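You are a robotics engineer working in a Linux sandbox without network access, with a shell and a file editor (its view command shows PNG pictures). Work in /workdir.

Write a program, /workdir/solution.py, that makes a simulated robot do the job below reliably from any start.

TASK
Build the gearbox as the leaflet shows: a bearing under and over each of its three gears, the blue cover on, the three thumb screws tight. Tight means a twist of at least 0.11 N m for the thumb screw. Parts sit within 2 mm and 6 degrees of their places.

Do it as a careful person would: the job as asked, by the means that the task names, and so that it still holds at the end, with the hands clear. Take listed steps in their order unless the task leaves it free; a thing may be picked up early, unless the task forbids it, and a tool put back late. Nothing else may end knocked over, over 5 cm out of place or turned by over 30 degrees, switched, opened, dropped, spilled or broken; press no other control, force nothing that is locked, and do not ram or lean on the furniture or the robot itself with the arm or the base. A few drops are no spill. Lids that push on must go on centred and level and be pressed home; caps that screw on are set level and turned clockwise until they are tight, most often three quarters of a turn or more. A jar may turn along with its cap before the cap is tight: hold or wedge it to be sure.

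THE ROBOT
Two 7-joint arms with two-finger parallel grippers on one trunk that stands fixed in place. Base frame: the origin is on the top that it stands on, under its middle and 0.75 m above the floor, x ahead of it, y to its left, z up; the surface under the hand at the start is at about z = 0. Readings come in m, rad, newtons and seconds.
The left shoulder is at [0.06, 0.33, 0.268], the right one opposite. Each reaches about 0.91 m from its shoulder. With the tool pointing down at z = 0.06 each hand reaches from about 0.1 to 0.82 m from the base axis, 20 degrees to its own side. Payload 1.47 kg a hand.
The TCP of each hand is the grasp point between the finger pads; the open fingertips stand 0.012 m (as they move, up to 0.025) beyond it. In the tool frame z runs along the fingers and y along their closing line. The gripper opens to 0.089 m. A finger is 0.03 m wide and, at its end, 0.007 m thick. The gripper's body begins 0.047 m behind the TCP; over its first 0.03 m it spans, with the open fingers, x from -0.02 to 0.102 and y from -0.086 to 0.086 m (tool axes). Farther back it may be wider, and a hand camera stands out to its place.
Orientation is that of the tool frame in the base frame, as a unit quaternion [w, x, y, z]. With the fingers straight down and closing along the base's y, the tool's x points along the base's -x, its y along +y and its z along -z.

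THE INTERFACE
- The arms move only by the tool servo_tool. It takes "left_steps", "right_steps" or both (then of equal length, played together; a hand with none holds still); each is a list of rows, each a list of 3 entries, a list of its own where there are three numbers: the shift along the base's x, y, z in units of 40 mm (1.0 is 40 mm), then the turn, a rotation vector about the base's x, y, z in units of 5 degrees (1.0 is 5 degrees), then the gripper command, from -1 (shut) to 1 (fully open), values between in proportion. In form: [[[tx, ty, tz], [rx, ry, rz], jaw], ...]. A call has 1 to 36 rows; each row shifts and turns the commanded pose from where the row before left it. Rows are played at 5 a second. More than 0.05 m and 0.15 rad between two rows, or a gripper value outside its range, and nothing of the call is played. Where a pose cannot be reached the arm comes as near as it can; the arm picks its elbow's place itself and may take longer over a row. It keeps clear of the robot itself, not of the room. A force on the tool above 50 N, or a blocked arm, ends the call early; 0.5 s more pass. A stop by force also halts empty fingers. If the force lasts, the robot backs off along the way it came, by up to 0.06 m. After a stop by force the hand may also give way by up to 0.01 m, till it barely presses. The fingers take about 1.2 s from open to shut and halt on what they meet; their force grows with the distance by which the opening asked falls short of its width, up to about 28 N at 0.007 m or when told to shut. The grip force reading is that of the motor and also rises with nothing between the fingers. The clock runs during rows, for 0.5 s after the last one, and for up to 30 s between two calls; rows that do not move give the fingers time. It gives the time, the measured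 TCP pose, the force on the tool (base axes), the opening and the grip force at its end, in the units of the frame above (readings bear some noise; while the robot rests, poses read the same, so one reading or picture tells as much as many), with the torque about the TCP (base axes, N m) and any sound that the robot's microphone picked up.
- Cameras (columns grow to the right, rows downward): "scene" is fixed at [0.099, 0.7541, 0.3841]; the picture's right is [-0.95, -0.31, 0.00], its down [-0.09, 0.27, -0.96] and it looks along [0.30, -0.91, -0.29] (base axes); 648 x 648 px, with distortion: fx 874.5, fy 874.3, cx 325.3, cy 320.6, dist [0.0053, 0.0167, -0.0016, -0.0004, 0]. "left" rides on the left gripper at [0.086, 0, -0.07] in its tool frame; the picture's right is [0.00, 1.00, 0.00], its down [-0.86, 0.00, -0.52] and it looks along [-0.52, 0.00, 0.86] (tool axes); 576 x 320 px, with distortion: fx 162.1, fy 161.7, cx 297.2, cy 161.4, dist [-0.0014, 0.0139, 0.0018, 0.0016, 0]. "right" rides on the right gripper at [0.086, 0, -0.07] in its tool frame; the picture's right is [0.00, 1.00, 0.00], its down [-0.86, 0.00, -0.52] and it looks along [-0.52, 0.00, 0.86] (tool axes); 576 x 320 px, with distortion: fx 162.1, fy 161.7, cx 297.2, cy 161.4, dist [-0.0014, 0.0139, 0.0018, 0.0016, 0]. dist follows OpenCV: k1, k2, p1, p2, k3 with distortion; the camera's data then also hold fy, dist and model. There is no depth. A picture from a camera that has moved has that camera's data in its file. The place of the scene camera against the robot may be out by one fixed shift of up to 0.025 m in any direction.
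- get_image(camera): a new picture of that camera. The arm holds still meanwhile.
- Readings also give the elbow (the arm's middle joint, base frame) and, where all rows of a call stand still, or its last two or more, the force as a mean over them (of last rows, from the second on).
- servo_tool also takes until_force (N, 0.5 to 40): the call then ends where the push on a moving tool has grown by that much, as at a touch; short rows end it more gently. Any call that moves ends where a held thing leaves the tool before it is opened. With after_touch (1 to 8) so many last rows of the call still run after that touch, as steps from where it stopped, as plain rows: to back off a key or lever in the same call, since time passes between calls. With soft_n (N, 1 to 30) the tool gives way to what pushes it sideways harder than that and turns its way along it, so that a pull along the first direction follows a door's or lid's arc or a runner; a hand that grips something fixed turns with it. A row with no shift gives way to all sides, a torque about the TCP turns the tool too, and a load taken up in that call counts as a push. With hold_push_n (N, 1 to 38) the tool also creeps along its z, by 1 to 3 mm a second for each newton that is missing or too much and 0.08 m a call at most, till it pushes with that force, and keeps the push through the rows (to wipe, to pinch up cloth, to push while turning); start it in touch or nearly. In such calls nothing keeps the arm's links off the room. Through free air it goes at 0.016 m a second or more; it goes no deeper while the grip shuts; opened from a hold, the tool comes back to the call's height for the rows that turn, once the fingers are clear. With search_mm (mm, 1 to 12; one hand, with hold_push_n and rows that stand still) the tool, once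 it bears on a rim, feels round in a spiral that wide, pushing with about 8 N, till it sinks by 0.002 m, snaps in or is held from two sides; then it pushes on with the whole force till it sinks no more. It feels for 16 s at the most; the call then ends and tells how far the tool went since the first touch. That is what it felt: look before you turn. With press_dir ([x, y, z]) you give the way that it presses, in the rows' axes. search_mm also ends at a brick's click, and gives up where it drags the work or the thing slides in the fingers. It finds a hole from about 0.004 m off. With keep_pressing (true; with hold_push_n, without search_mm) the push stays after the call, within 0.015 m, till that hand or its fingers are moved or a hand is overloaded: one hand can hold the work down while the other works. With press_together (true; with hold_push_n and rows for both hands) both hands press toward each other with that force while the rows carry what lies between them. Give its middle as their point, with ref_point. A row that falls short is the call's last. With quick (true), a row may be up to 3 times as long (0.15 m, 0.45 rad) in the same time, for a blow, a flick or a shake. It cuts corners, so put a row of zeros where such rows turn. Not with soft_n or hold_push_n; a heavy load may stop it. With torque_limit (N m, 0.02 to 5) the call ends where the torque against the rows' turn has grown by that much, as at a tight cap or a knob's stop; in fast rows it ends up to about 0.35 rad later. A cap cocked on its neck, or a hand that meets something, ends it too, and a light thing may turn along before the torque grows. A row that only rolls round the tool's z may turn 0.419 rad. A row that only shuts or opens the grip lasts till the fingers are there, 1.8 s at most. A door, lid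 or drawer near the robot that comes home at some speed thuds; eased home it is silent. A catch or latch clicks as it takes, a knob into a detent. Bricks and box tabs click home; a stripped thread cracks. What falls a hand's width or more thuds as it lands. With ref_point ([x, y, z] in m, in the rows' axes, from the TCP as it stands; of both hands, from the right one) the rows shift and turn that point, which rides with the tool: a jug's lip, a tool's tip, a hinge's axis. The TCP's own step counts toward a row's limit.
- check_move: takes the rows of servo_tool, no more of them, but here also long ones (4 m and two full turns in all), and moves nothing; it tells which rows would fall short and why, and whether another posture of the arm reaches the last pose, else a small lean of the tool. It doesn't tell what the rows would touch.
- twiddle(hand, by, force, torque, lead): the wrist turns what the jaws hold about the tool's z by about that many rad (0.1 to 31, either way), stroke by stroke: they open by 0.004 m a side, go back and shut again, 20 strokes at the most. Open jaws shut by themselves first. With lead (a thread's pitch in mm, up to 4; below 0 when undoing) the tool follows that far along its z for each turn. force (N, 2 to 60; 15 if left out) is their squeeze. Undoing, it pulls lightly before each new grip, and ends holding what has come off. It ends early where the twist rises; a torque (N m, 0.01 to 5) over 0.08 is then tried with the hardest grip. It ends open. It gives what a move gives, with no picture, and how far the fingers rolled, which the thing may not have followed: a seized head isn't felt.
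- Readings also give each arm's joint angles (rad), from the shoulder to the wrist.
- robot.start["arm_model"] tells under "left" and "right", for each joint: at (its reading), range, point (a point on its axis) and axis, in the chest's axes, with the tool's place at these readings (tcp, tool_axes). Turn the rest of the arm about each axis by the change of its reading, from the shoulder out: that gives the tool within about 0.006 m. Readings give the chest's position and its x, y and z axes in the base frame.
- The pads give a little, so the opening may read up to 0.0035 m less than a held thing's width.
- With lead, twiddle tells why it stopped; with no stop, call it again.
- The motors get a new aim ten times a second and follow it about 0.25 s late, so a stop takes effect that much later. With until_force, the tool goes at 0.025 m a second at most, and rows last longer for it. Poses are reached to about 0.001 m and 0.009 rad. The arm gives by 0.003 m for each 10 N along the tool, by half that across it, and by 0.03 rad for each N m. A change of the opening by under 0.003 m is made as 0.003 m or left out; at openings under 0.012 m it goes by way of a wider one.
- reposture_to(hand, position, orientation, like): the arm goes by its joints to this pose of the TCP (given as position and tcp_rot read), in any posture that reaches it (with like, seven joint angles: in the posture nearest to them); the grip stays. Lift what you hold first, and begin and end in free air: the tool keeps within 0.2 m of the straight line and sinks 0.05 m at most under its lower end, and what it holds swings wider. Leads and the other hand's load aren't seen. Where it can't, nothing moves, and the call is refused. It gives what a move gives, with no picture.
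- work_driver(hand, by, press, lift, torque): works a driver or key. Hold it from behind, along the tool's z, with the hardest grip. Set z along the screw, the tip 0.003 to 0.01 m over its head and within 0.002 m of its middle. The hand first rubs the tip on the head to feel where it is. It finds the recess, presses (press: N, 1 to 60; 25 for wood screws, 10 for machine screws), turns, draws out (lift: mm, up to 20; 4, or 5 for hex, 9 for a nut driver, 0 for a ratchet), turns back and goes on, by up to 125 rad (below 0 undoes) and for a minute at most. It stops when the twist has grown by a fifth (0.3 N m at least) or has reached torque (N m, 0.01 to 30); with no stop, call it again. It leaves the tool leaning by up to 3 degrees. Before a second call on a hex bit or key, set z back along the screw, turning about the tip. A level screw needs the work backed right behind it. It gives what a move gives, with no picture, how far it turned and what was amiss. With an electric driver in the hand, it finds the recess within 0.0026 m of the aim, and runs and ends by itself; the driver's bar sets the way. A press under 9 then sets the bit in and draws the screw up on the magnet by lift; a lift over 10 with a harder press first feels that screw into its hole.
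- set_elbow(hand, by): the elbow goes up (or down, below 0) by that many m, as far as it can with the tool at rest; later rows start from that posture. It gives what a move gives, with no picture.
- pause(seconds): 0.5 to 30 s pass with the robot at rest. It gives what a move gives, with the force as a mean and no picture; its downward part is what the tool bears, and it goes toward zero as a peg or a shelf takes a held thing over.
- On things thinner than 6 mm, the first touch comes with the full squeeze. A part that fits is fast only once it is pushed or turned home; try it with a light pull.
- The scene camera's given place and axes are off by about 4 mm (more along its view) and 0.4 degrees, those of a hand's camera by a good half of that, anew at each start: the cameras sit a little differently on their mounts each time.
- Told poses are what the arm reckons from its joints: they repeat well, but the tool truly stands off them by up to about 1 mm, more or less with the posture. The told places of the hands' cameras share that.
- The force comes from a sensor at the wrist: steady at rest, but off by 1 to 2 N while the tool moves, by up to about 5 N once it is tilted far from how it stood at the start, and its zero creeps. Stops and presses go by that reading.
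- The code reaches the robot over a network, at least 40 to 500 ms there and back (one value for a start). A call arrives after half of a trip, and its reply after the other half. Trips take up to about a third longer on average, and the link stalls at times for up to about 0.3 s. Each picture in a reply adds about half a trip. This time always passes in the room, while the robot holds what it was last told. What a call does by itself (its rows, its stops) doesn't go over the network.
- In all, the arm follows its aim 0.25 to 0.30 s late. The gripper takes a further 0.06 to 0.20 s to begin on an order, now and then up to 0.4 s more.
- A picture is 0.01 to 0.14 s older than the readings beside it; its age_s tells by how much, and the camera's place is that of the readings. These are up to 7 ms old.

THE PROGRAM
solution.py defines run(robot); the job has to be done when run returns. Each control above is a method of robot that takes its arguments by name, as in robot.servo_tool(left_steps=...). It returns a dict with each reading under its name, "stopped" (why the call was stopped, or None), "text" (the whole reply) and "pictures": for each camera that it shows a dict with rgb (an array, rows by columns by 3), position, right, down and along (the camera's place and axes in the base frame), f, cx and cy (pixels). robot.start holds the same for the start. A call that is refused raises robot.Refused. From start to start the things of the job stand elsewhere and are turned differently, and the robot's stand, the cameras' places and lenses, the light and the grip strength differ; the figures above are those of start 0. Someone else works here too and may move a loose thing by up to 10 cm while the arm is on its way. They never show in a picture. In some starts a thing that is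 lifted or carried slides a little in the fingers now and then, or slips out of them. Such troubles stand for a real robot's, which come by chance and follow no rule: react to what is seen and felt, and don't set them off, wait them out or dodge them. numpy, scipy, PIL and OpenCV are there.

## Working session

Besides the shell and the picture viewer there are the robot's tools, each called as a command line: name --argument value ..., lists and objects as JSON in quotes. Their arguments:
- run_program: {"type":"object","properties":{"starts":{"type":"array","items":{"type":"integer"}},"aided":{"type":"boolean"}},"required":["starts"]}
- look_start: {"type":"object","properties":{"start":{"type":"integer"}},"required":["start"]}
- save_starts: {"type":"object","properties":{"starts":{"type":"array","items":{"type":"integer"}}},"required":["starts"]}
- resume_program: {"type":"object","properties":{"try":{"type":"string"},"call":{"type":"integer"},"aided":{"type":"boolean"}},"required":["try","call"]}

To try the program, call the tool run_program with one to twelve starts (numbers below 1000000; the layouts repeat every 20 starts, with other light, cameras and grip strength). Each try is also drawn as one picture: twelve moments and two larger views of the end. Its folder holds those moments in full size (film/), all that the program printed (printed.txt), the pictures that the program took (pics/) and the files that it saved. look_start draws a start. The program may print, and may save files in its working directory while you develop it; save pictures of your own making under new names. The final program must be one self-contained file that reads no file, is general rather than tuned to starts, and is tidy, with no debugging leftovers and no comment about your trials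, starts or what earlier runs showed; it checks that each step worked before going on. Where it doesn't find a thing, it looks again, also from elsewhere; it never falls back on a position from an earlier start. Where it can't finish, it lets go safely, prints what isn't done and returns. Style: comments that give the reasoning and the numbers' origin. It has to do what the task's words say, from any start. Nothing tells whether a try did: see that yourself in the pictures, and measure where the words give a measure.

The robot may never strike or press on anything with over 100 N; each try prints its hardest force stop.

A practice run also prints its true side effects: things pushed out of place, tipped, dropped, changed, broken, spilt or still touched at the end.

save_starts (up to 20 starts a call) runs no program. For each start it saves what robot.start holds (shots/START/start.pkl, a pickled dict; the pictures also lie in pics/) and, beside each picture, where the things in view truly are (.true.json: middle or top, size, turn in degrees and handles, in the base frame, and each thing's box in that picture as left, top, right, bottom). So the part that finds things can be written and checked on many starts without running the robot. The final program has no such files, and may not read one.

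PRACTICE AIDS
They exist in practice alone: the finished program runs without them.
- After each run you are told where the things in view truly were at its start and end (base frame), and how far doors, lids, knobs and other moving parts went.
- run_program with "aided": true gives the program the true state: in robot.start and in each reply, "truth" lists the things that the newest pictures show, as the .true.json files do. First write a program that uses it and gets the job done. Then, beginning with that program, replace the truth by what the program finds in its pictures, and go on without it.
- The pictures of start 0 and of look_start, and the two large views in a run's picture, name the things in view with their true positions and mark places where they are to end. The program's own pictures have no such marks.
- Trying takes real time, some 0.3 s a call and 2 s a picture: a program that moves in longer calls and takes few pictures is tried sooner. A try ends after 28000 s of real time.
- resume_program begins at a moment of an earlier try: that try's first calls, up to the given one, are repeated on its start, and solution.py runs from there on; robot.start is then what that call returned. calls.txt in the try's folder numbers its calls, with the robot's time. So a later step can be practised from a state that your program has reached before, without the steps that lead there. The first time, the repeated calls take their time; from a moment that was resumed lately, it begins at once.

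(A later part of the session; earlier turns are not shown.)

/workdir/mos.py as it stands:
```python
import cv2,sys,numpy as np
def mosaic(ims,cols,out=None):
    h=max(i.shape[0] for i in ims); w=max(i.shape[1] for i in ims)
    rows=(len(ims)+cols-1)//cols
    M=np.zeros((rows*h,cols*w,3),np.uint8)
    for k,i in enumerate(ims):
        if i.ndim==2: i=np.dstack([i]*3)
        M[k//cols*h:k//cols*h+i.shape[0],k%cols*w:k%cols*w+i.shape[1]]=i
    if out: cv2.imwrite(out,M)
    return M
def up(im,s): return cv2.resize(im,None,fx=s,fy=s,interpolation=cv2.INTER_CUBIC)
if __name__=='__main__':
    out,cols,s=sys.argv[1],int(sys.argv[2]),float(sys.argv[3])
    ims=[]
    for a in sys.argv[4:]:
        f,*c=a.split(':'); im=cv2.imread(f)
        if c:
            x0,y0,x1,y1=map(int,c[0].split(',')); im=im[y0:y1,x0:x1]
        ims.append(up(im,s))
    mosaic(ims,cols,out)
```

```bash
cd /workdir && cat src/70_bench.py
```

```text
# ------------------------------------------------------------------------------ the bench

NARROW = 14.0  # an opening at which the fingers hide little of the picture
# Stations from which each camera, 200 mm up, sees a strip 200 by 400 mm: a far lane on the arm's
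# own side, and a lane near the robot on the other side, where this arm need not fold up.
SURVEY = ([(380, y, 130, 90) for y in (420, 335, 250, 165, 80, -5)]
          + [(190, y, 130, 90) for y in (40, -40, -120, -200, -280)])
KIT = ([SMALL_BEARING] * 4 + [LARGE_BEARING] * 2 + [SCREW] * 3
       + [IDLER_SHAFT, DIFF_GEAR, TOP_SHAFT, IDLER_GEAR, COVER])


class Bench:
    """The two arms, and what they have seen of the things before them."""

    def __init__(self, robot):
        self.robot = robot
        self.arms = [Arm(robot, "right"), Arm(robot, "left")]
        self.busy = None
        self.housing = Thing(LOWER_HALF, Pose())
        self.loose = []      # the Things that lie about
        self.done = []       # the Steps whose parts are in their places
        self.lost_at = None  # where a part was last missed
        self.spent = []      # free places that have been used, not to try the same one over and over
        self.unfound = 0     # how many parts even the widest search has not turned up

    @property
    def built(self):
        return [Thing(step.shape, self.housing.pose @ step.place) for step in self.done]

    def things(self, but=None):
        return [thing for thing in [self.housing] + self.built + self.loose if thing is not but]

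    def relief(self, but=None):
        return Relief(self.things(but))

    def use(self, arm):
        """Only one hand is over the board at a time."""
        if self.busy not in (None, arm):
            self.park(self.busy)
        self.busy = arm
        return arm

    def park(self, arm):
        if not any(arm.go_aloft(arm.parking(), self.relief()) for _ in range(3)):
            raise Stuck("the %s arm does not get out of the way" % arm.side)

    def find_board(self):
        """Finds the green rectangle from high above; its far side is the one toward the leaflet."""
        arm, other = self.arms
        other.play(other.sweep(other.pose, other.parking())[1:], NARROW)
        self.busy = arm
        plane = np.stack(np.broadcast_arrays(np.arange(0, 800, 2.0)[:, None], np.arange(-600, 600, 2.0), MAT), -1)
        green = np.zeros(plane.shape[:2], np.uint8)
        for station in ((370, 0, 300, 180), (300, 120, 320, 180), (440, -120, 320, 180), (400, 0, 400, 120)):
            goal = arm.station(*station)
            arm.play(arm.sweep(arm.pose, goal)[1:] + [goal], NARROW)
            view = arm.snap()
            green |= sample(greenish(view.rgb) * view.free, view.project(plane)) > 0.5
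            labels, count = ndimage.label(cv2.morphologyEx(green, cv2.MORPH_OPEN, np.ones((7, 7))))
            if count:
                largest = labels == 1 + np.argmax(np.bincount(labels.ravel())[1:])
                corners = cv2.boxPoints(cv2.minAreaRect(plane[largest][:, :2].astype(np.float32)))
                short, long = sorted((corners[1] - corners[0], corners[2] - corners[1]), key=np.linalg.norm)
                if np.all(abs(np.linalg.norm([short, long], axis=1) - 2 * BOARD_HALF) < 16):
                    board = Pose((*corners.mean(0), 0), turn(Z, bearing_of(short * np.sign(short[0]))))
                    arm.frame = other.frame = board.inverse()
                    return
        raise Stuck("the parts board was not found")

    def calibrate_camera(self, arm):
        """Finds where the camera sits on the hand by turning the wrist; gives the pictures."""
        for height in (100.0, 120.0, 85.0):
            above, errors, axes, views = np.array([*DIFF_SEAT, height]), [], [], []
            for wrist in (45, 135, 225, 315)[::-arm.sign]:
                arm.error = np.zeros(6)
                arm.reach(Pose(above, upright_hand(arm.azimuth(above) + wrist)), self.relief(), 19.0)
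                view = arm.look(rough=True)
                if view.registered:
                    errors.append(arm.pose_in(view).step_from(arm.frame @ arm.told))
                    axes.append(np.kron(np.eye(2), arm.pose.R))
                    views.append(view)
            arm.error = np.zeros(6)
            if len(views) > 2:
                # What turns along with the wrist is the mount's error; the rest is that of the board's place.
                J = np.vstack([np.hstack([np.eye(6), a[:, [0, 1, 3, 4]]]) for a in axes])
                solution = np.linalg.lstsq(J, np.concatenate(errors), rcond=None)[0]
                trace("calibration", solution, abs(J @ solution - np.concatenate(errors)).max())
                if abs(J @ solution - np.concatenate(errors)).max() < 2:  # no picture is a grid square out
                    common, offset = np.split(solution, [6])
                    arm.mount = Pose().nudged(np.insert(offset, [2, 4], (-common[2], 0))) @ arm.mount
                    arm.frame = (arm.frame @ arm.told).nudged(common * (1, 1, 0, 0, 0, 1)) @ arm.told.inverse()
                    return views
        raise Stuck("the %s camera does not make out the mat's grid" % arm.side)

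    def calibrate(self, arm):
        """Calibrates the camera, finds the lower half, and then the fingers' true height by
        touching the rim of its large pocket."""
        views = self.calibrate_camera(self.use(arm))
        self.housing.pose = fit(LOWER_HALF, self.housing.pose, views, (1.5, 1.5, 0), (0, 0, 1.5))
        if agreement(LOWER_HALF, self.housing.pose, views) < RECOGNISED:
            raise Stuck("the lower half is not between its pegs")
        touching = self.housing.pose((*DIFF_SEAT, POCKET_RIM + fingertip(19.0)))
        arm.travel(Pose(touching + Z * 7, upright_hand(90 * arm.sign)), self.relief())
        arm.look()
        arm.settle(Pose(touching + Z * 5, upright_hand(90 * arm.sign)), 0.7)
        if not arm.feel_down(10):
            raise Stuck("the %s hand did not feel the lower half" % arm.side)
        arm.press_down(3)
        arm.error[2] = arm.height_error = touching[2] - arm.pose.p[2]
        arm.mount = arm.mount.moved(Z * arm.height_error)
        trace("touch", arm.side, arm.height_error, arm.reply[arm.side + "_force"])
        arm.shift(Z * 60, 20.0)

    def missing(self):
        wanted = list(KIT)
        for thing in self.built + self.loose:
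            wanted.remove(thing.shape)
        return wanted

    def pictures(self, arm, tools, opening):
        relief = self.relief()
        return [arm.look() for tool in tools if self.use(arm).reach(tool, relief, opening)]

    def survey_views(self, arm, offset=(0, 0, 0, 0)):
        return self.pictures(arm, [arm.station(*np.add(station, offset)) for station in SURVEY], NARROW)

    def prepare(self):
        self.find_board()
        views = []
        for arm in self.arms:
            self.calibrate(arm)
            views += self.survey_views(arm)
        self.take_stock(views)

    def viewpoints(self, arm, point, count, height, spread, opening, relief):
        """The cost of seeing a point from several sides, and the hand's poses for that.  The point
        is best seen between the open fingers; if need be the hand keeps farther off or higher up."""
        options, chosen, now = [], [], arm.polar(arm.pose)[6]
        for wrist, (ahead, aside, rise, cost) in itertools.product(range(30, 331, 15), (
                (15, 0, 0, 0), (2, 0, 25, 1.5), (-15, 0, 60, 4), (75, 0, 0, 3), (45, 70, 0, 4), (45, -70, 0, 4))):
            yaw = arm.azimuth(point) + wrist
            tool = Pose(point * (1, 1, 0) + turn(Z, yaw) @ (ahead, aside, height + rise), upright_hand(yaw))
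            effort = strain(arm, tool)
            if effort < 16 and relief.headroom(tool(np.concatenate(hand_points(round(opening)))), TRAVEL_GAP) > 5:
                options.append((effort + cost + abs(wrist - now) / 100, wrist, tool))
        while options and len(chosen) < count:
            chosen.append(min(options, key=lambda o: o[0]))
            options = [o for o in options if abs(o[1] - chosen[-1][1]) >= spread and o[0] < chosen[0][0] + 12]
        chosen.sort(key=lambda o: o[1])
        if chosen and abs(chosen[0][1] - now) > abs(chosen[-1][1] - now):
            chosen.reverse()
        cost = (sum(o[0] for o in chosen) + 15 * (count - len(chosen))) / count + 1.5 * (arm is not self.busy)
        return cost, arm, [o[2] for o in chosen]

    def close_views(self, point, count, height=95.0, spread=70.0, opening=70.0):
        relief, views = self.relief(), []
        offers = [self.viewpoints(arm, point, count, height, spread, opening, relief) for arm in self.arms]
        for _, arm, tools in sorted(offers, key=lambda o: o[0]):
            if len(views) < 2:
                views += self.pictures(arm, tools, opening)
        return views

    def review(self, views, but=None):
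        """Forgets loose things that these pictures ought to show and do not: they have been moved."""
        for thing in [thing for thing in self.loose if thing is not but]:
            close = [view for view in views if np.linalg.norm(view.pose.p - thing.middle) < 270
                     and view.sees(thing.pose(thing.shape.skin)).mean() > 0.8]
            if len(close) > 1 and agreement(thing.shape, thing.pose, close) < 0.45 * thing.score:
                seen = fit(thing.shape, thing.pose, close, (1, 1, 0), 0)
                trace("review", thing.shape.name, thing.middle, thing.score, agreement(thing.shape, thing.pose, close), agreement(thing.shape, seen, close), len(close))
                if agreement(thing.shape, seen, close) < 0.45 * thing.score:
                    self.loose.remove(thing)
                    self.lost_at = thing.middle

    def take_stock(self, views, near=None):
        """Adds the missing parts that the pictures show; faint ones, if a closer look bears them out."""
        mistaken = []
        for _ in range(3):
            wanted = self.missing()
            found = recognise(views, wanted, self.things(), mistaken, near)
            trace("stock", near, len(wanted), [v.call for v in views][::max(len(views) - 1, 1)], *[x for t in found if not on_post(t) for x in ("\n     ", t.shape.name, t.middle, t.pose.axis, t.score)])
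            self.loose += found
            wrong = [thing for thing in found if thing.score < 0.53 and not self.examine(thing)]
            mistaken += wrong
            if not wrong:
                return

    def look_for(self, shape):
        """Searches round the place where something was lost, and then all over the bench, for
        this shape and for whatever else is missing, since that may lie in the hands' way."""
        def content():
            self.unfound = min(self.unfound, len(self.missing()))
            return len(self.missing()) == self.unfound and any(thing.shape is shape for thing in self.loose)

        for offset in (None, (0, 0, 0, 0), (35, 40, -15, 25), (-25, -30, 40, -25)):
            if content():
                return
            if offset:
                views = [view for arm in sorted(self.arms, key=lambda arm: arm is not self.busy)
                         for view in self.survey_views(arm, offset)]
            elif self.lost_at is not None:
                views = self.close_views(self.lost_at, 6, 125.0, 45.0, NARROW)
            else:
                continue
            self.review(views)
            self.take_stock(views, None if offset else self.lost_at)
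        self.unfound = len(self.missing())
        if not content():
            raise Stuck("no %s is to be found" % shape.name)

    def examine(self, thing):
        """Measures a loose thing from close by, or forgets it; gives whether it is there."""
        views = self.close_views(thing.middle, 3, max(80.0, thing.middle[2] + 55))
        self.review(views, thing)
        seen = Thing(thing.shape, thing.pose, 0.0)
        if on_post(thing):
            seen.pose = fit(thing.shape, thing.pose, views, (0.7, 0.7, 0), 0)
            seen.score = agreement(thing.shape, seen.pose, views)
        views, relief = among(views, self.things(thing)), self.relief(thing)
        if seen.score < 0.6:
            seen = refine(thing.shape, thing.pose, views, relief)
        # Where it was clearly seen before, that speaks for it too; another pose has to do better.
        unmoved = np.linalg.norm(seen.middle - thing.middle) < 2.5
        there = seen.score > (np.clip(2 * RECOGNISED - thing.score, 0.3, RECOGNISED) if unmoved else RECOGNISED)
        if seen.score < 0.6 and thing.shape is not COVER and views:
            other = locate(thing.shape, thing.middle, ANY_TURN, views, relief, 14)
            if other.score > max(RECOGNISED, seen.score + 0.05 * there):
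                seen, there = other, True
        trace("examined", thing.shape.name, seen.middle, seen.pose.axis, seen.score, there, "moved", np.linalg.norm(seen.middle - thing.middle), [v.call for v in views])
        if there:
            thing.pose, thing.score = seen.pose, seen.score
        else:
            self.loose.remove(thing)
        return there

    def find(self, shape):
        """A loose part of this shape, freshly measured.  One that has fallen comes first."""
        examined = []
        for _ in range(8):
            self.look_for(shape)
            thing = min((thing for thing in self.loose if thing.shape is shape),
                        key=lambda thing: np.linalg.norm(thing.middle) + 500 * on_post(thing))
            if thing in examined:
                return thing
            if self.examine(thing):
                examined.append(thing)
            else:
                self.lost_at = thing.middle
        raise Stuck("the %s is never where it was seen" % shape.name)


def on_post(thing):
    return thing.shape in (SMALL_BEARING, LARGE_BEARING) and any(
        np.linalg.norm(thing.pose.p - (*post, POST_TOP)) < 2 for post in SMALL_POSTS + LARGE_POSTS)
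```

```bash
cd /workdir && cat src/80_handling.py
```

```text
# ------------------------------------------------------------------------------- handling

class Plan:
    """One arm's way to take a thing, seen at `pose`, and to bring it to its goal."""

    def __init__(self, arm, grip, pose, opening, pick, place):
        self.arm, self.grip, self.pose, self.opening, self.pick, self.place = arm, grip, pose, opening, pick, place


def hover(tool, opening, top):
    """The pose backed off from `tool` until the fingers are above the height `top`."""
    lowest = tool(hand_points(round(opening))[0])[:, 2].min()
    return tool.moved(approach(tool) * max(top - lowest, 0) / approach(tool)[2])


def picks_for(grip, shape, pose, relief):
    """Where the hand can take a part with this grip: cost, opening and pose of the hand."""
    for spin in (0,) if shape is COVER else level_spin(pose) + np.arange(0, 360, 15):
        tool = grip.tool(pose, spin)
        lean, roll = angle_between(tool.axis, -Z), abs(angle_between(tool.R[:, 1], Z) - 90)
        for gap in (5.0, 2.5) if lean < 72 and roll < 35 else ():
            room = hand_room(tool, grip.opening(gap), relief)
            if room:
                yield 4 - 2 * room + 2 * (gap < 5) + (lean / 40) ** 2 + (roll / 12) ** 2, grip.opening(gap), tool
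                break


def ways_to_move(bench, thing, families, placings, relief):
    """Plans, with their costs, that take `thing` with a grip out of one of the families and bring
    it to one of the hand poses that placings(grip) offers."""
    shape = thing.shape
    poses = [thing.pose] + [thing.pose @ Pose(2 * shape.middle, HAND_DOWN)] * shape.reversible
    for pose, family in itertools.product(poses, families):
        for grip in family:
            picks = list(picks_for(grip, shape, pose, relief))
            places = list(placings(grip)) if picks else []
            for arm in bench.arms if places else ():
                ends = [(cost + strain(arm, tool), arm.polar(tool)[6], tool) for cost, tool in places]
                for cost, opening, pick in picks:
                    cost += grip.cost + strain(arm, pick) + (arm is not bench.busy)
                    cost += 4 * sum(abs(np.sum(pick.R * other.R)) > 2.7 for other in thing.failed)
                    wrist = arm.polar(pick)[6]
                    ranked = sorted(((cost + c + abs(w - wrist) / 150, tool) for c, w, tool in ends), key=lambda o: o[0])
                    yield from ((c, Plan(arm, grip, pose, opening, pick, tool)) for c, tool in ranked[:6:2])
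            if places:
                break


def plan_move(bench, thing, families, placings):
    """The easiest of those ways that an arm can follow; None if there is none."""
    relief, top, failed = bench.relief(thing), thing.pose(thing.shape.skin)[:, 2].max(), []
    options = sorted(ways_to_move(bench, thing, families, placings, relief), key=lambda o: o[0])

    for cost, plan in options:
        arm, before = plan.arm, [other for other in failed if other.arm is plan.arm]
        if cost > OUT_OF_REACH or len(before) == 30 or any(
                np.sum(other.pick.R * plan.pick.R) > 2.85 and np.sum(other.place.R * plan.place.R) > 2.7 for other in before):
            continue
        above, load = hover(plan.pick, plan.opening, top + 8), Thing(thing.shape, plan.pick.inverse() @ plan.pose)
        way = [above] + straight(above, plan.pick) + arm.route(plan.pick, plan.place, relief, plan.opening, load)
        if arm.suits(way, relief) and bench.use(arm).stage(way, relief, plan.opening):
            trace("plan", thing.shape.name, plan.arm.side, cost, len(failed), "pick", lean_and_yaw(plan.pick.R), "place", lean_and_yaw(plan.place.R), plan.opening, plan.grip.width, plan.grip.held(plan.grip.at))
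            return plan
        failed.append(plan)
    trace("no plan", thing.shape.name, len(options), len(failed))
    return None


def centred(shape, grip, pose):
    """What a part's pose in the hand becomes as the pads close on it and square it up."""
    if shape is COVER or grip.endwise:  # the pads lie on flat faces
        normal = pose.R[:, 2 * grip.endwise]
        square = swing(normal, Y * np.sign(normal[1]))
    else:
        square = swing(pose.axis, pose.axis * (1, 0, 1))
    return Pose(pose(grip.at) * (1, 0, 1), square @ pose.R) @ Pose(-grip.at)


def take(bench, thing, plan):
    """Picks a thing up; it is then the arm's load."""
    arm, shape = plan.arm, thing.shape
    above = hover(plan.pick, plan.opening, thing.pose(shape.skin)[:, 2].max() + 8)
    thing.failed.append(plan.pick)  # unless it is gone from here by the end
    if not arm.travel(above, bench.relief(), plan.opening):
        raise Setback("the hand did not get to the %s" % shape.name)
    views = [arm.look()]
    if not on_post(thing):
        views = among(views, bench.things(thing))
    still = fit(shape, thing.pose, views, (1, 1, 0), 0)
    trace("take", shape.name, still.p - thing.pose.p, agreement(shape, still, views), thing.score, views[0].registered)
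    if agreement(shape, still, views) < 0.4 * thing.score or np.linalg.norm(still.p - thing.pose.p) > 2.5:
        raise Setback("the %s has moved" % shape.name)
    arm.settle(above, 0.7)
    way = plan.pick.p - above.p
    if arm.play(straight(arm.pose, plan.pick.moved(-unit(way) * 2), 2.5), until_force=5):
        arm.shift(above.p - arm.pose.p)
        raise Setback("the fingers met something beside the %s" % shape.name)
    arm.settle(plan.pick, 0.4)
    arm.set_opening(0)
    trace("gripped", arm.opening, arm.pose.step_from(plan.pick)[:3], arm.reply[arm.side + "_force"])
    if not -2.5 < arm.opening - plan.grip.width < 2.5:
        arm.set_opening(max(plan.opening, arm.opening + 4))
        arm.shift(-way)
        raise Setback("the fingers did not close on the %s as they should" % shape.name)
    bench.loose.remove(thing)
    arm.load = Thing(shape, centred(shape, plan.grip, arm.pose.inverse() @ plan.pose))
    arm.grip, arm.gripped = plan.grip, arm.opening
    arm.shift(Z * 12, 3.0)


def measure_load(arm, view):
    """Sees how the part sits in the fingers.  Between the pads it can only have slid in their
    plane, and have turned about the line along which they close."""
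    shape, tool = arm.load.shape, arm.pose_in(view)
    if abs(arm.opening - arm.gripped) > 1.5:
        arm.load.pose = arm.load.pose.moved(Z * 10)  # most likely down to a thinner stretch
        raise Setback("the %s has slid in the fingers" % shape.name)
    expected = tool @ arm.load.pose
    near = fit(shape, expected, [view], (0.6, 0.1, 0.5), (0.1, 1.0, 0.1), tool.R)
    slid = fit(shape, expected, [view], (2.0, 0.1, 2.5), (0.1, 7.0, 0.1), tool.R)
    scores = [agreement(shape, pose, [view]) for pose in (expected, near, slid)]
    trace("load", shape.name, arm.opening, np.array(scores), *[((tool.inverse() @ seen @ Pose(arm.grip.at)).step_from(arm.load.pose @ Pose(arm.grip.at)) * (1, 1, 1, 57, 57, 57))[[0, 2, 4]] for seen in (near, slid)], view.registered)
    LOG['notes'].append(dict(k='load', call=view.call, shape=shape.name, tool=_P(tool), load=_P(arm.load.pose), at=arm.grip.at))
    if max(scores) > max(0.35, scores[0] + 0.12):
        arm.load.pose = tool.inverse() @ (near if scores[1] > scores[2] else slid)


def let_go(arm, top):
    """Opens the fingers a little and draws them up clear of the height `top`."""
    arm.set_opening(arm.grip.opening(2.5))
    arm.load = None
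    arm.shift(hover(arm.pose, arm.opening, top + 10).p - arm.pose.p, 5.0)


def free_spots(relief, near, count, spent=()):
    """The nearest few places on the mat that have 36 mm of room all round, away from the spent ones."""
    cells = np.array(list(itertools.product(range(-100, 101, 20), range(-220, 221, 20), [MAT])))
    around = np.concatenate([on_circle(np.arange(0, 360, 10)) * r for r in (0, 8, 16, 24, 32)])
    found = []
    for cell in sorted(cells[relief.headroom(cells[:, None] + around, 4) > -0.5], key=lambda c: np.linalg.norm(c - near)):
        if all(np.linalg.norm(cell - other) > 90 for other in found) and all(np.linalg.norm(cell - other) > 35 for other in spent):
            found.append(cell)
    return found[:count]


def release_tilts(thing):
    """How far from upright a part may be let go, and still end up fit to be taken."""
    if thing.shape is SCREW:
        return 90, 105  # its head is the heavy end: it lies, or stands on that
    if thing.shape is TOP_SHAFT and thing.pose.axis[2] < -0.5:
        return 50, 75, 100  # upside down, it is turned over in two goes
    return (0,) if thing.shape in (IDLER_SHAFT, TOP_SHAFT, COVER) else (0, 20, 40, 55)


def resting_places(thing, held, opening, spots, relief, outlook):
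    """Hand poses, with their costs, at which a part held like this just touches the mat.
    outlook(x, y, heading) is the cost of going on from there; a part that stands has no heading."""
    endwise, tilts = abs(held.axis[1]) > 0.7, release_tilts(thing)
    if endwise:  # it is let go lying, or, if it is a disc, tipped so that it falls flat
        tilts = (50,) if thing.shape.length < 15 else (90,)
    for tilt, sign in itertools.product(tilts, (1, -1)):
        R = (turn(X, sign * (90 - tilt)) if endwise else turn(Y, sign * tilt) @ swing(HAND_DOWN @ held.axis, Z)) @ HAND_DOWN
        middle, skin = held(thing.shape.middle) @ R.T, held(thing.shape.skin) @ R.T
        tool = Pose(-np.r_[middle[:2], skin[:, 2].min()], R)
        lean = angle_between(tool.axis, -Z)
        if lean < 72 and tool(np.concatenate(hand_points(round(opening))))[:, 2].min() > 1 and (tilt or sign > 0):
            for spot, yaw in itertools.product(spots, range(0, 360, 30)):
                place = Pose(spot, turn(Z, yaw)) @ tool
                if hand_room(place, opening, relief):
                    heading = round(bearing_of(place.R @ held.axis) / 30) * 30 if tilt > 60 else None
                    yield ((tilt - tilts[0]) / 12 + (lean / 40) ** 2 + np.linalg.norm(spot - thing.middle) / 150
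                           + outlook(spot[0], spot[1], heading), place)


def set_down(bench, arm, place):
    """Puts the load down on the mat, where it is a loose thing again."""
    if not arm.travel(place.moved(Z * 16), bench.relief()):
        raise Setback("the hand did not get to a free place")
    arm.look()
    arm.settle(place.moved(Z * 16), 0.7)
    if not arm.feel_down(13, 3.0, 2.0):
        arm.feel_down(16, 2.5)
    thing = Thing(arm.load.shape, arm.pose @ arm.load.pose)
    let_go(arm, thing.pose(thing.shape.skin)[:, 2].max())
    bench.loose.append(thing)


def lay_aside(bench, arm):
    """Gets rid of a load that could not be put in, so that it can be taken afresh."""
    relief, thing = bench.relief(), Thing(arm.load.shape, arm.pose @ arm.load.pose)
    spots = free_spots(relief, thing.middle, 3)
    places = resting_places(thing, arm.load.pose, arm.grip.opening(2.5), spots, relief, lambda *_: 0)
    ranked = sorted(places, key=lambda o: o[0] + strain(arm, o[1]) + np.linalg.norm(o[1].step_from(arm.pose)[3:]))
    for _, place in ranked[:12]:
        if arm.can_follow(arm.route(arm.pose, place, relief, arm.opening, arm.load), relief):
            return set_down(bench, arm, place)
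    raise Stuck("there is no place to put the %s down" % thing.shape.name)


def rearrange(bench, thing, families, placings):
    """Brings a part that lies badly to a free place, the right way up or nearer to it, and so that
    it is then easy to bring to one of the placings.  Gives whether the hands could get at it."""
    shape, relief = thing.shape, bench.relief(thing)
    spots = free_spots(relief, thing.middle, 5, bench.spent[-4:])

    @functools.lru_cache(None)
    def outlook(x, y, heading):
        R = np.eye(3) if heading is None else turn(Z, heading) @ turn(Y, 90)
        pose = Pose((x, y, MAT - ((shape.skin - shape.middle) @ R[2]).min()), R) @ Pose(-shape.middle)
        ways = ways_to_move(bench, Thing(shape, pose), families, placings, relief)
        return 0.7 * min([15] + [cost for cost, _ in ways])

    plan = plan_move(bench, thing, families + any_grips(shape),
                     lambda grip: resting_places(thing, grip.held, grip.opening(2.5), spots, relief, outlook))
    if plan:
        take(bench, thing, plan)
        bench.spent.append(min(spots, key=lambda spot: np.linalg.norm(spot - plan.place.p)))
        set_down(bench, plan.arm, plan.place)
    return bool(plan)


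def make_room(bench, thing):
    """Clears away a part that lies close by one that the hands cannot get at."""
    for other in sorted(bench.loose, key=lambda other: np.linalg.norm(other.middle - thing.middle)):
        if other is not thing and np.linalg.norm(other.middle - thing.middle) < (100 if other.shape is COVER else 50):
            if not bench.examine(other) or rearrange(bench, other, [], None):
                return
    raise Setback("the hands cannot get at the %s" % thing.shape.name)


def feel_home(arm, goal, engaged, slack):
    """Lowers the load onto its seat, the hand to `goal`; they first meet `engaged` mm higher.
    Gives whether it got to within `slack` mm of there."""
    def short():
        return arm.pose.p[2] - goal.p[2]

    def show(tag):
        trace("  feel", tag, arm.pose.p - goal.p, arm.reply[arm.side + "_force"], arm.opening)

    arm.settle(goal.moved(Z * short()), 0.5)
    if not arm.feel_down(short() - engaged - 2.5, pace=2.5):
        arm.settle(goal.moved(Z * (engaged + 2.5)), 0.3)
    show("start")
    for force, options in ((0, {}), (5, {}), (8, {"search_mm": 3}), (8, {"search_mm": 4})):
        if force:
            arm.press_down(force, **options)
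            show((force, options))
        if short() > 0.7:
            arm.feel_down(short() + 1)
            show("down")
        if short() < (slack if force else 1.0):
            return True
    return False
```

```bash
cd /workdir && cat src/90_job.py; cat dev.py
```

```text
# -------------------------------------------------------------------------------- the job

class Step:
    """A part, its place in the lower half, and how to put it there.

    The part is let go `drop` above its place, or at worst `slack` higher; it first meets its seat
    `engaged` higher.  `spins` are the ways round that the hand may stand.
    """

    def __init__(self, what, shape, place, grips, engaged, slack=2.5, drop=0.0, spins=(90, -90), in_pocket=False):
        self.what, self.shape, self.place, self.release = what, shape, Pose(place), Pose(place + Z * drop)
        self.engaged, self.slack, self.spins, self.in_pocket = engaged, slack, spins, in_pocket
        self.families = [[grip] for grip in grips]

    def is_filled_by(self, thing, housing):
        """The limits are those of the task, and a little for the measuring."""
        seen = housing.pose.inverse() @ thing.pose
        return (thing.shape is self.shape and np.linalg.norm(seen(self.shape.middle) - self.place(self.shape.middle)) < 2.5
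                and (abs(seen.axis[2]) if self.shape.reversible else seen.axis[2]) > np.cos(np.radians(8)))


def by_top(width, top, depth, aside=0.0):
    return [Grip(width, Z * top, depth, aside)]


GEARS, UPPER = FLOOR + 7, FLOOR + 17   # bearings are 7 mm high, gears 10 mm
SCREW_LOOSE, SCREW_HOME = 26.0, 21.5   # a screw's tip on the thread's start, and screwed home
PITCH, TIGHT = 0.7, 0.11               # an M4 thread; the twist in N m that the task asks for
# A lying screw is taken by the head with a corner of the pads, and the hand then swings by 90 degrees.
SCREW_GRIPS = [Grip(16, Z * 31, 4, -10 * np.sign(pitch), pitch) for pitch in (-70, -60, -45, -30, 30, 45, 60, 70)]
# The pads need 4 mm of a bearing, so they land on the pocket's rim 1 mm before it is home.
IN_POCKET = dict(engaged=3, slack=1.8, drop=1, in_pocket=True)
STEPS = [
    Step("the top shaft's lower bearing", SMALL_BEARING, (*TOP_SEAT, FLOOR), by_top(19, 7, 4, -6), spins=(-90,), **IN_POCKET),
    Step("the idler's lower bearing", SMALL_BEARING, (*IDLER_SEAT, FLOOR), by_top(19, 7, 4), **IN_POCKET),
    Step("the differential's lower bearing", LARGE_BEARING, (*DIFF_SEAT, FLOOR), by_top(24, 7, 4), **IN_POCKET),
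    Step("the idler shaft", IDLER_SHAFT, (*IDLER_SEAT, FLOOR), by_top(9.6, 24, 12), 7),
    Step("the differential gear", DIFF_GEAR, (*DIFF_SEAT, FLOOR), by_top(14.6, 33, 13), 7),
    Step("the top shaft", TOP_SHAFT, (*TOP_SEAT, FLOOR), by_top(9.6, 29, 9.5), 7),
    Step("the idler gear", IDLER_GEAR, (*IDLER_SEAT, GEARS), by_top(27, 10, 5.5), 17),
    Step("the idler's upper bearing", SMALL_BEARING, (*IDLER_SEAT, UPPER), by_top(19, 7, 5), 7),
    Step("the top shaft's upper bearing", SMALL_BEARING, (*TOP_SEAT, UPPER), by_top(19, 7, 5), 27),
    Step("the differential's upper bearing", LARGE_BEARING, (*DIFF_SEAT, UPPER), by_top(24, 7, 5), 16),
    Step("the cover", COVER, (0, 0, WALL_RIM), sum(any_grips(COVER), []), 20, slack=1.5, spins=(0,)),
]
# With 9 mm of it in the cover's hole, a screw is guided well enough to drop onto its thread.
SCREW_STEPS = [Step("thumb screw %d" % number, SCREW, (*boss, SCREW_LOOSE), SCREW_GRIPS, 9,
                    drop=WALL_RIM + COVER_TOP - 9 - SCREW_LOOSE, spins=range(0, 360, 15))
               for number, boss in enumerate(BOSSES, 1)]


def follow_housing(bench, view, carried=()):
    """The lower half has about 1 mm of play between its pegs, so it is measured anew each time."""
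    if any(step.shape is COVER for step in bench.done):
        shape, height, hiding = COVER, WALL_RIM, [thing for thing in bench.built if thing.shape is SCREW]
    else:
        shape, height, hiding = LOWER_HALF, 0, bench.built
    views = without([view], blocks_of([*hiding, *carried]))
    seen = fit(shape, bench.housing.pose.moved(Z * height), views, (0.6, 0.6, 0), (0, 0, 0.6))
    trace("housing", seen.p, bearing_of(seen.R[:, 0]), agreement(shape, seen, views), view.registered)
    if agreement(shape, seen, views) > 0.3:
        bench.housing.pose = seen.moved(-Z * height)


def seatings(bench, step, grip, relief):
    """The hand's poses, with their costs, in which it can bring a part to its seat."""
    for spin in step.spins:
        tool = grip.tool(bench.housing.pose @ step.release, spin)
        room = hand_room(tool, grip.opening(2.5), relief) if step.shape is SCREW else 2
        if room:
            yield 4 - 2 * room + (angle_between(tool.axis, -Z) / 40) ** 2, tool


def put_in(bench, step, plan):
    """Carries the load to its seat, lowers it onto that and lets go."""
    arm, shape = plan.arm, step.shape
    if not arm.travel(plan.place.moved(Z * (step.engaged + 16)), bench.relief()):
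        raise Setback("the hand did not get to the housing")
    view = arm.look()
    measure_load(arm, view)
    follow_housing(bench, view, [Thing(shape, arm.pose @ arm.load.pose)])
    seat = bench.housing.pose @ step.release
    if shape is not COVER:  # a round part need only be upright
        held = plan.place @ arm.load.pose
        seat = Pose(seat.p, swing(held.axis, Z) @ held.R)
    goal = seat @ arm.load.pose.inverse()
    if angle_between(goal.axis, plan.place.axis) > 12:
        raise Setback("the %s has turned in the fingers" % shape.name)
    if not feel_home(arm, goal, step.engaged, step.slack):
        arm.shift(goal.p + Z * (step.engaged + 10) - arm.pose.p, 3.0)
        raise Setback("%s does not go in" % step.what)
    let_go(arm, seat(shape.skin)[:, 2].max() + step.slack)


def pressed_home(bench, step):
    """A bearing that is cocked in its pocket looks much like one that is home.  The fingertips
    press on both sides of its bore, which levels it, and feel how high it stands."""
    if not step.in_pocket:
        return True
    arm, top = bench.busy, bench.housing.pose(step.place(Z * step.shape.length))
    tool = Pose(top + Z * fingertip(NARROW), upright_hand(lean_and_yaw(arm.pose.R)[1]))
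    if not arm.travel(tool.moved(Z * 14), bench.relief(), NARROW):
        raise Setback("the hand did not get to %s" % step.what)
    if not arm.feel_down(9, pace=2.5):
        arm.feel_down(8)
    arm.press_down(8)
    gap = arm.pose.p[2] - tool.p[2]
    trace("pressed", gap, arm.reply[arm.side + "_force"])
    arm.shift(Z * 20)
    return abs(gap) < 1.2


def stayed_in(bench, step):
    """The touch has told that the part went all the way in; pictures tell that it is still there.
    Half hidden among the others, the faintest parts score 0.4."""
    place, views = bench.housing.pose @ step.place, []
    for count, height in ((2, 95.0), (3, 80.0)):
        views += bench.close_views(place(step.shape.middle), count, height)
        seen = Thing(step.shape, fit(step.shape, place, behind(views, bench.things()), 0.5, 1))
        trace("seated", step.shape.name, seen.middle - place(step.shape.middle), agreement(step.shape, seen.pose, behind(views, bench.things())))
        if step.is_filled_by(seen, bench.housing) and agreement(step.shape, seen.pose, behind(views, bench.things())) > 0.35:
            return True
    return False


def attempt(bench, step):
    """Brings a step's part one move nearer to its place."""
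    if bench.busy.load:
        lay_aside(bench, bench.busy)
    thing = bench.find(step.shape)
    trace("found", step.what, thing.middle, thing.pose.axis, thing.score)
    for other in STEPS + SCREW_STEPS:  # it may have fallen right in
        if other not in bench.done and other.is_filled_by(thing, bench.housing) and pressed_home(bench, other):
            bench.loose.remove(thing)
            return bench.done.append(other)
    relief = bench.relief(thing)
    placings = functools.lru_cache(None)(lambda grip: list(seatings(bench, step, grip, relief)))
    plan = plan_move(bench, thing, step.families, placings)
    if not plan:
        return rearrange(bench, thing, step.families, placings) or make_room(bench, thing)
    take(bench, thing, plan)
    put_in(bench, step, plan)
    if not (pressed_home(bench, step) and stayed_in(bench, step)):
        raise Setback("%s has not stayed in its place" % step.what)
    bench.done.append(step)


def fit_part(bench, step):
    for _ in range(12):
        try:
            if step not in bench.done:
                attempt(bench, step)
        except Setback as setback:
            print("Trying again:", setback)
            trace("SETBACK", setback, bench.busy.pose.p)
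            bench.lost_at = bench.busy.pose.p
    if step not in bench.done:
        raise Stuck("%s could not be put in" % step.what)


# The pads reach 6 mm down a head that is home, and over the whole of one that is still loose.
HEAD_GRIP = Grip(16, Z * (SCREW_HOME + SCREW.length), 6)


def on_head(bench, arm, step):
    """The hand's pose on a screw, with the wrist in the middle of its range."""
    axis = bench.housing.pose(step.place.p * (1, 1, 0))
    return Pose(HEAD_GRIP.tool(Pose(axis)).p, upright_hand(arm.azimuth(axis) + 200))


def go_over_head(bench, arm, step, opening):
    if not arm.reach(on_head(bench, arm, step).moved(Z * 18), bench.relief(), opening):
        raise Setback("the hand did not get to %s" % step.what)
    follow_housing(bench, arm.look())
    arm.settle(on_head(bench, arm, step).moved(Z * 13), 0.4)


def straddle(bench, arm, step):
    go_over_head(bench, arm, step, HEAD_GRIP.opening(4.5))
    if arm.feel_down(13, pace=1.5):
        raise Setback("the fingers met something beside %s" % step.what)
    arm.settle(on_head(bench, arm, step), 0.4)


def try_twist(arm):
    """Turns the head clockwise with the hardest grip, and gives the twist that it held.

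    The pads slip at little more than the twist asked for, and get their best hold as they ride
    over a corner of the knurl, every 22 degrees.  The highest reading may be noise, so the
    second highest counts.
    """
    zero, twists = arm.twist, [0.0]
    arm.set_opening(0)
    for count in range(1, 31):
        arm.play([Pose(arm.pose.p, turn(Z, -3) @ arm.pose.R)])
        twists = sorted(twists + [arm.twist - zero])
        if twists[-2] > TIGHT + 0.025 or (count > 2 and twists[-1] < 0.035):
            break
    trace("twist", zero, count, np.array(twists[-6:]), arm.opening, arm.reply[arm.side + "_grip_force"], arm.reply[arm.side + "_force"])
    arm.set_opening(HEAD_GRIP.opening(4.5))
    return twists[-2]


def head_gap(bench, arm, step):
    """By how much a screw stands higher than home, felt with the shut fingertips."""
    go_over_head(bench, arm, step, HEAD_GRIP.opening(4.5))
    arm.set_opening(0)
    arm.feel_down(12, 2.5)
    gap = arm.pose.p[2] - fingertip(0) - HEAD_GRIP.at[2]
    trace("gap", gap, arm.reply[arm.side + "_force"])
    arm.shift(Z * 12)
    return gap


def tighten(bench, step):
    arm = bench.use(min(bench.arms, key=lambda arm: strain(arm, on_head(bench, arm, step)) + (arm is not bench.busy)))
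    for _ in range(8):
        try:
            straddle(bench, arm, step)
            if try_twist(arm) < TIGHT + 0.005:
                arm.read(arm.robot.twiddle(hand=arm.side, by=31.0, torque=TIGHT, lead=PITCH))
            elif head_gap(bench, arm, step) < 1.5:
                return
            else:  # it has jammed on the way down: back off by a turn
                straddle(bench, arm, step)
                arm.read(arm.robot.twiddle(hand=arm.side, by=-6.3, force=28, lead=-PITCH))
        except Setback as setback:
            print("Trying again:", setback)
            trace("SETBACK", setback, bench.busy.pose.p)
    raise Stuck("%s does not come tight" % step.what)


def clear_hands(bench):
    """Puts down whatever is still held, and takes the hand away from the board."""
    arm = bench.busy
    try:
        if arm.load:
            lay_aside(bench, arm)
    except (Setback, Stuck):
        if arm.load:
            arm.feel_down(arm.pose.p[2], 2.5, 3.0)
    arm.load = None
    arm.set_opening(max(arm.opening + 5, NARROW))
    arm.go_aloft(arm.parking(), bench.relief())


def run(robot):
    bench, tight = Bench(robot), []
    try:
        bench.prepare()
        for step in STEPS + SCREW_STEPS:
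            fit_part(bench, step)
        for step in SCREW_STEPS:
            tighten(bench, step)
            tight.append(step)
        print("The gearbox is built, and its three screws are tight.")
    except (Stuck, robot.Refused) as trouble:
        print("Giving up:", trouble)
        print("Not in place:", ", ".join(step.what for step in STEPS + SCREW_STEPS if step not in bench.done) or "nothing")
        print("Not tight:", ", ".join(step.what for step in SCREW_STEPS if step not in tight))
    clear_hands(bench)
import glob,pickle,json,time
import os
if os.path.exists("/workdir/view/a.png"): os.remove("/workdir/view/a.png")
for _f in sorted(glob.glob('/workdir/src/*.py')): exec(compile(open(_f).read(),_f,'exec'))
from mos import mosaic, up
np.set_printoptions(suppress=True,precision=2,linewidth=200)
def show(ims,cols,out='view/a.png'): mosaic([np.ascontiguousarray(i[...,::-1]) if i.ndim==3 else i for i in ims],cols,out)
def overlay(v,items,centre=None,half=38,s=4,gamma=0.8):
    c=v.project(centre if centre is not None else items[0][1](items[0][0].middle)); c0=np.round(c).astype(int)
    im=up(cv2.getRectSubPix(v.rgb,(2*half+1,2*half+1),(float(c0[0]),float(c0[1]))),s)
    im=(255*(im/255.)**gamma).astype(np.uint8)
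    for sh,pose in items:
        _,uv,_n,seen=v.outline(sh,pose.p[None],pose.R[None]); seen&=sample(v.free,uv)>0.99
        for q in uv[seen]:
            x,y=((q-c0+half+0.5)*s-0.5); cv2.circle(im,(int(round(x)),int(round(y))),1,(255,0,255),-1)
    return im
def oldviews(run,board=(350,-75,0)):
    out=[]
    for l in pickle.load(open(f'runs/{run}/log.pkl','rb')):
        if l['cam']=='scene': continue
        v=View(l['pic'],Pose(board).inverse()@told_camera(l['pic'])); v.free[185:]=0; v.register(False); v.tag=l['tag']; out.append(v)
    return out
def truth(s):
    T={}
    for c in ['scene','left','right']:
        for t in json.load(open(f'shots/{s%20}/pics/000_{c}.true.json'))['things']: T[(t['name'],tuple(t['centre']))]=t
    return list(T.values())
def board_of(s):
    c=[t for t in truth(s) if t['name']=='lower gearbox half'][0]['centre']; return np.array([c[0],c[1]-0.006,0])*1e3
def logged(run,tag=None,calls=None):
    out=[]; D=pickle.load(open(f'runs/{run}/log.pkl','rb'))['views']
    F=sorted([f for f in glob.glob(f"runs/{run}/pics/*.png") if '/000_' not in f],key=lambda f:int(os.path.basename(f).split('_')[0]))[-len(D):]
    assert len(F)==len(D),(len(F),len(D))
    for d,f in zip(D,F):
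        if tag and d['tag']!=tag: continue
        if calls is not None and d['call'] not in calls: continue
        v=View(dict(rgb=cv2.imread(f)[...,::-1].copy(),f=d['focal'][0],fy=d['focal'][1],cx=d['centre'][0],cy=d['centre'][1],dist=d['lens']),Pose(d['p'],d['R']))
        v.free=(cv2.imdecode(np.frombuffer(d['free'],np.uint8),0)/255).astype(np.float32)
        v.registered,v.call,v.side,v.opening,v.tag=d['reg'],d['call'],d['side'],d['opening'],d['tag']; v.before=Pose(d['p0'],d['R0']); v.mount=Pose(d['mp'],d['mR'])
        out.append(v)
    return out
def trace(*a): print(*[round(float(x),2) if isinstance(x,(float,np.floating)) else '%s/%.0f'%(np.degrees(x[0][:2]).round(),x[1]) if isinstance(x,tuple) and len(x)==2 and isinstance(x[0],np.ndarray) else x for x in a])
class FakeRobot:
    def __init__(s,start): s.start=pickle.load(open(f'/workdir/shots/{start%20}/start.pkl','rb'))
    def check_move(s,**k): return dict(text='')
_SH={s.name:s for s in KIT+[LOWER_HALF]}
ALL=STEPS+SCREW_STEPS
def _U(t): return t and Thing(_SH[t[0]],Pose(*t[1]),t[2])
def bench_at(run,k):
    c=[n for n in pickle.load(open('/workdir/runs/%s/log.pkl'%run,'rb'))['notes'] if n['k']==k][-1]
    b=Bench(FakeRobot(int(run.split('start')[1]))); b.housing=_U(c['housing']); b.loose=[_U(t) for t in c['loose']]; b.done=[ALL[i] for i in c.get('done',range(len(c.get('built',[]))))]
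    for a,d in zip(b.arms,c['arms']):
        a.frame,a.mount,a.error,a.asked,a.load=Pose(*d['frame']),Pose(*d['mount']),d['error'],d['asked'],_U(d['load']); a.read(d['reply']); a.height_error=d.get('height_error',0.0)
        if a.side==c['busy']: b.busy=a
    b.park=lambda arm:None
    for a in b.arms:
        a.angles=a.joints.unwound(a.angles)
        if a is not b.busy:
            for p in a.sweep(a.pose,a.parking()): a.angles=a.joints.toward(a.angles,a.frame.inverse()@p)
            a.told=a.frame.inverse()@a.parking(); a.error=np.zeros(6)
    return b
```

```bash
cd /workdir && ls runs | tail -20 && grep -n -E "INJECT|SETBACK|no plan|stock|examined|found|plan |review" runs/021_start3/trace.txt | cut -c1-220 | tail -70
```

```text
017_start9
018_start1
018_start2
018_start4
018_start5
018_start6
018_start7
019_start1
020_start1
020_start16
020_start2
020_start4
020_start5
020_start7
021_start10
021_start11
021_start12
021_start13
021_start14
021_start3
69:#677 t1050 stock None 1 [594, 677] 
71:#686 t1072 examined idler shaft [  3.85 -16.15  37.01] [-0.03 -0.01 -1.  ] 0.41 True moved 0.52 [680, 683, 686]
72:#686 t1072 found the idler shaft [  3.85 -16.15  37.01] [-0.03 -0.01 -1.  ] 0.41
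73:#692 t1081 plan idler shaft left 0.04 0 pick [-0.  2.]/87 place [0. 0.]/90 19.6 9.6 [ 0.   0.  12.8]
82:#726 t1134 examined differential gear [-161.88   30.76   17.84] [-0.36 -0.    0.93] 0.85 True moved 0.17 [720, 723, 726]
83:#726 t1134 found the differential gear [-161.88   30.76   17.84] [-0.36 -0.    0.93] 0.85
84:#731 t1141 plan differential gear left 7.41 0 pick [  0. -21.]/166 place [0. 0.]/90 24.6 14.6 [ 0.    0.   11.93]
93:#765 t1198 examined top shaft [ 19.11 293.97  21.8 ] [ 0. -0.  1.] 0.67 True moved 0.36 [759, 762, 765]
94:#765 t1198 found the top shaft [ 19.11 293.97  21.8 ] [ 0. -0.  1.] 0.67
95:#770 t1205 plan top shaft left 0.04 0 pick [0. 0.]/120 place [0. 0.]/90 19.6 9.6 [ 0.   0.  15.3]
98:#777 t1222 INJECT top shaft [ 24.43  23.84 135.03] 13 22
99:#778 t1224 SETBACK the top shaft slipped out of the fingers [ 13.3   -6.28 137.36]
100:#796 t1247 stock [ 13.3   -6.28 137.36] 1 [781, 796]
101:#889 t1393 stock None 1 [805, 889] 
103:#905 t1439 examined top shaft [65.3  34.9  24.86] [-0.05 -0.96 -0.26] 0.44 True moved 0.3 [899, 902, 905]
104:#914 t1451 examined top shaft [65.31 34.83 24.86] [-0.03 -0.96 -0.26] 0.44 True moved 0.08 [908, 911, 914]
105:#914 t1451 found the top shaft [65.31 34.83 24.86] [-0.03 -0.96 -0.26] 0.44
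106:#914 t1451 no plan top shaft 0 0
107:#914 t1451 no plan top shaft 6 3
108:#914 t1451 SETBACK the hands cannot get at the top shaft [51.17 41.06 79.66]
109:#923 t1466 examined top shaft [65.28 34.82 24.86] [-0.05 -0.96 -0.26] 0.44 True moved 0.03 [917, 920, 923]
110:#923 t1466 found the top shaft [65.28 34.82 24.86] [-0.05 -0.96 -0.26] 0.44
111:#923 t1466 no plan top shaft 0 0
112:#923 t1466 no plan top shaft 6 3
113:#923 t1466 SETBACK the hands cannot get at the top shaft [75.49 23.01 79.06]
114:#932 t1480 examined top shaft [65.43 34.8  24.86] [-0.06 -0.96 -0.26] 0.46 True moved 0.16 [926, 929, 932]
115:#932 t1480 found the top shaft [65.43 34.8  24.86] [-0.06 -0.96 -0.26] 0.46
116:#932 t1480 no plan top shaft 0 0
117:#932 t1480 no plan top shaft 6 3
118:#932 t1480 SETBACK the hands cannot get at the top shaft [52.01 40.74 80.46]
119:#941 t1494 examined top shaft [65.32 35.3  24.86] [-0.05 -0.96 -0.26] 0.43 True moved 0.51 [935, 938, 941]
120:#941 t1494 found the top shaft [65.32 35.3  24.86] [-0.05 -0.96 -0.26] 0.43
121:#941 t1494 no plan top shaft 0 0
122:#941 t1494 no plan top shaft 6 3
123:#941 t1494 SETBACK the hands cannot get at the top shaft [73.92 23.26 79.96]
124:#950 t1509 examined top shaft [65.36 34.88 24.86] [-0.05 -0.96 -0.26] 0.43 True moved 0.42 [944, 947, 950]
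125:#950 t1509 found the top shaft [65.36 34.88 24.86] [-0.05 -0.96 -0.26] 0.43
126:#950 t1509 no plan top shaft 0 0
127:#950 t1509 no plan top shaft 6 3
128:#950 t1509 SETBACK the hands cannot get at the top shaft [50.86 40.16 79.46]
129:#959 t1523 examined top shaft [65.19 34.72 24.86] [-0.05 -0.96 -0.26] 0.45 True moved 0.23 [953, 956, 959]
130:#959 t1523 found the top shaft [65.19 34.72 24.86] [-0.05 -0.96 -0.26] 0.45
131:#959 t1523 no plan top shaft 0 0
132:#959 t1523 no plan top shaft 6 3
133:#959 t1523 SETBACK the hands cannot get at the top shaft [74.65 23.04 79.26]
134:#968 t1538 examined top shaft [65.64 34.86 24.86] [-0.02 -0.96 -0.26] 0.45 True moved 0.47 [962, 965, 968]
135:#968 t1538 found the top shaft [65.64 34.86 24.86] [-0.02 -0.96 -0.26] 0.45
136:#968 t1538 no plan top shaft 0 0
137:#968 t1538 no plan top shaft 6 3
138:#968 t1538 SETBACK the hands cannot get at the top shaft [51.26 40.52 80.36]
139:#977 t1552 examined top shaft [65.28 34.99 24.86] [-0.04 -0.96 -0.26] 0.44 True moved 0.39 [971, 974, 977]
140:#977 t1552 found the top shaft [65.28 34.99 24.86] [-0.04 -0.96 -0.26] 0.44
141:#977 t1552 no plan top shaft 0 0
142:#977 t1552 no plan top shaft 6 3
143:#977 t1552 SETBACK the hands cannot get at the top shaft [75.47 23.51 79.96]
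144:#986 t1566 examined top shaft [65.36 35.01 24.86] [-0.05 -0.96 -0.26] 0.44 True moved 0.08 [980, 983, 986]
145:#986 t1566 found the top shaft [65.36 35.01 24.86] [-0.05 -0.96 -0.26] 0.44
146:#986 t1566 no plan top shaft 0 0
147:#986 t1566 no plan top shaft 6 3
148:#986 t1566 SETBACK the hands cannot get at the top shaft [51.36 40.61 80.56]
149:#995 t1581 examined top shaft [65.3  35.08 24.86] [-0.05 -0.96 -0.26] 0.43 True moved 0.1 [989, 992, 995]
150:#995 t1581 found the top shaft [65.3  35.08 24.86] [-0.05 -0.96 -0.26] 0.43
151:#995 t1581 no plan top shaft 0 0
152:#995 t1581 no plan top shaft 6 3
153:#995 t1581 SETBACK the hands cannot get at the top shaft [74.43 22.51 80.56]
154:#1004 t1596 examined top shaft [65.4  35.03 24.86] [-0.05 -0.96 -0.26] 0.42 True moved 0.11 [998, 1001, 1004]
155:#1004 t1596 found the top shaft [65.4  35.03 24.86] [-0.05 -0.96 -0.26] 0.42
156:#1004 t1596 no plan top shaft 0 0
157:#1004 t1596 no plan top shaft 6 3
158:#1004 t1596 SETBACK the hands cannot get at the top shaft [51.64 39.55 79.76]
```

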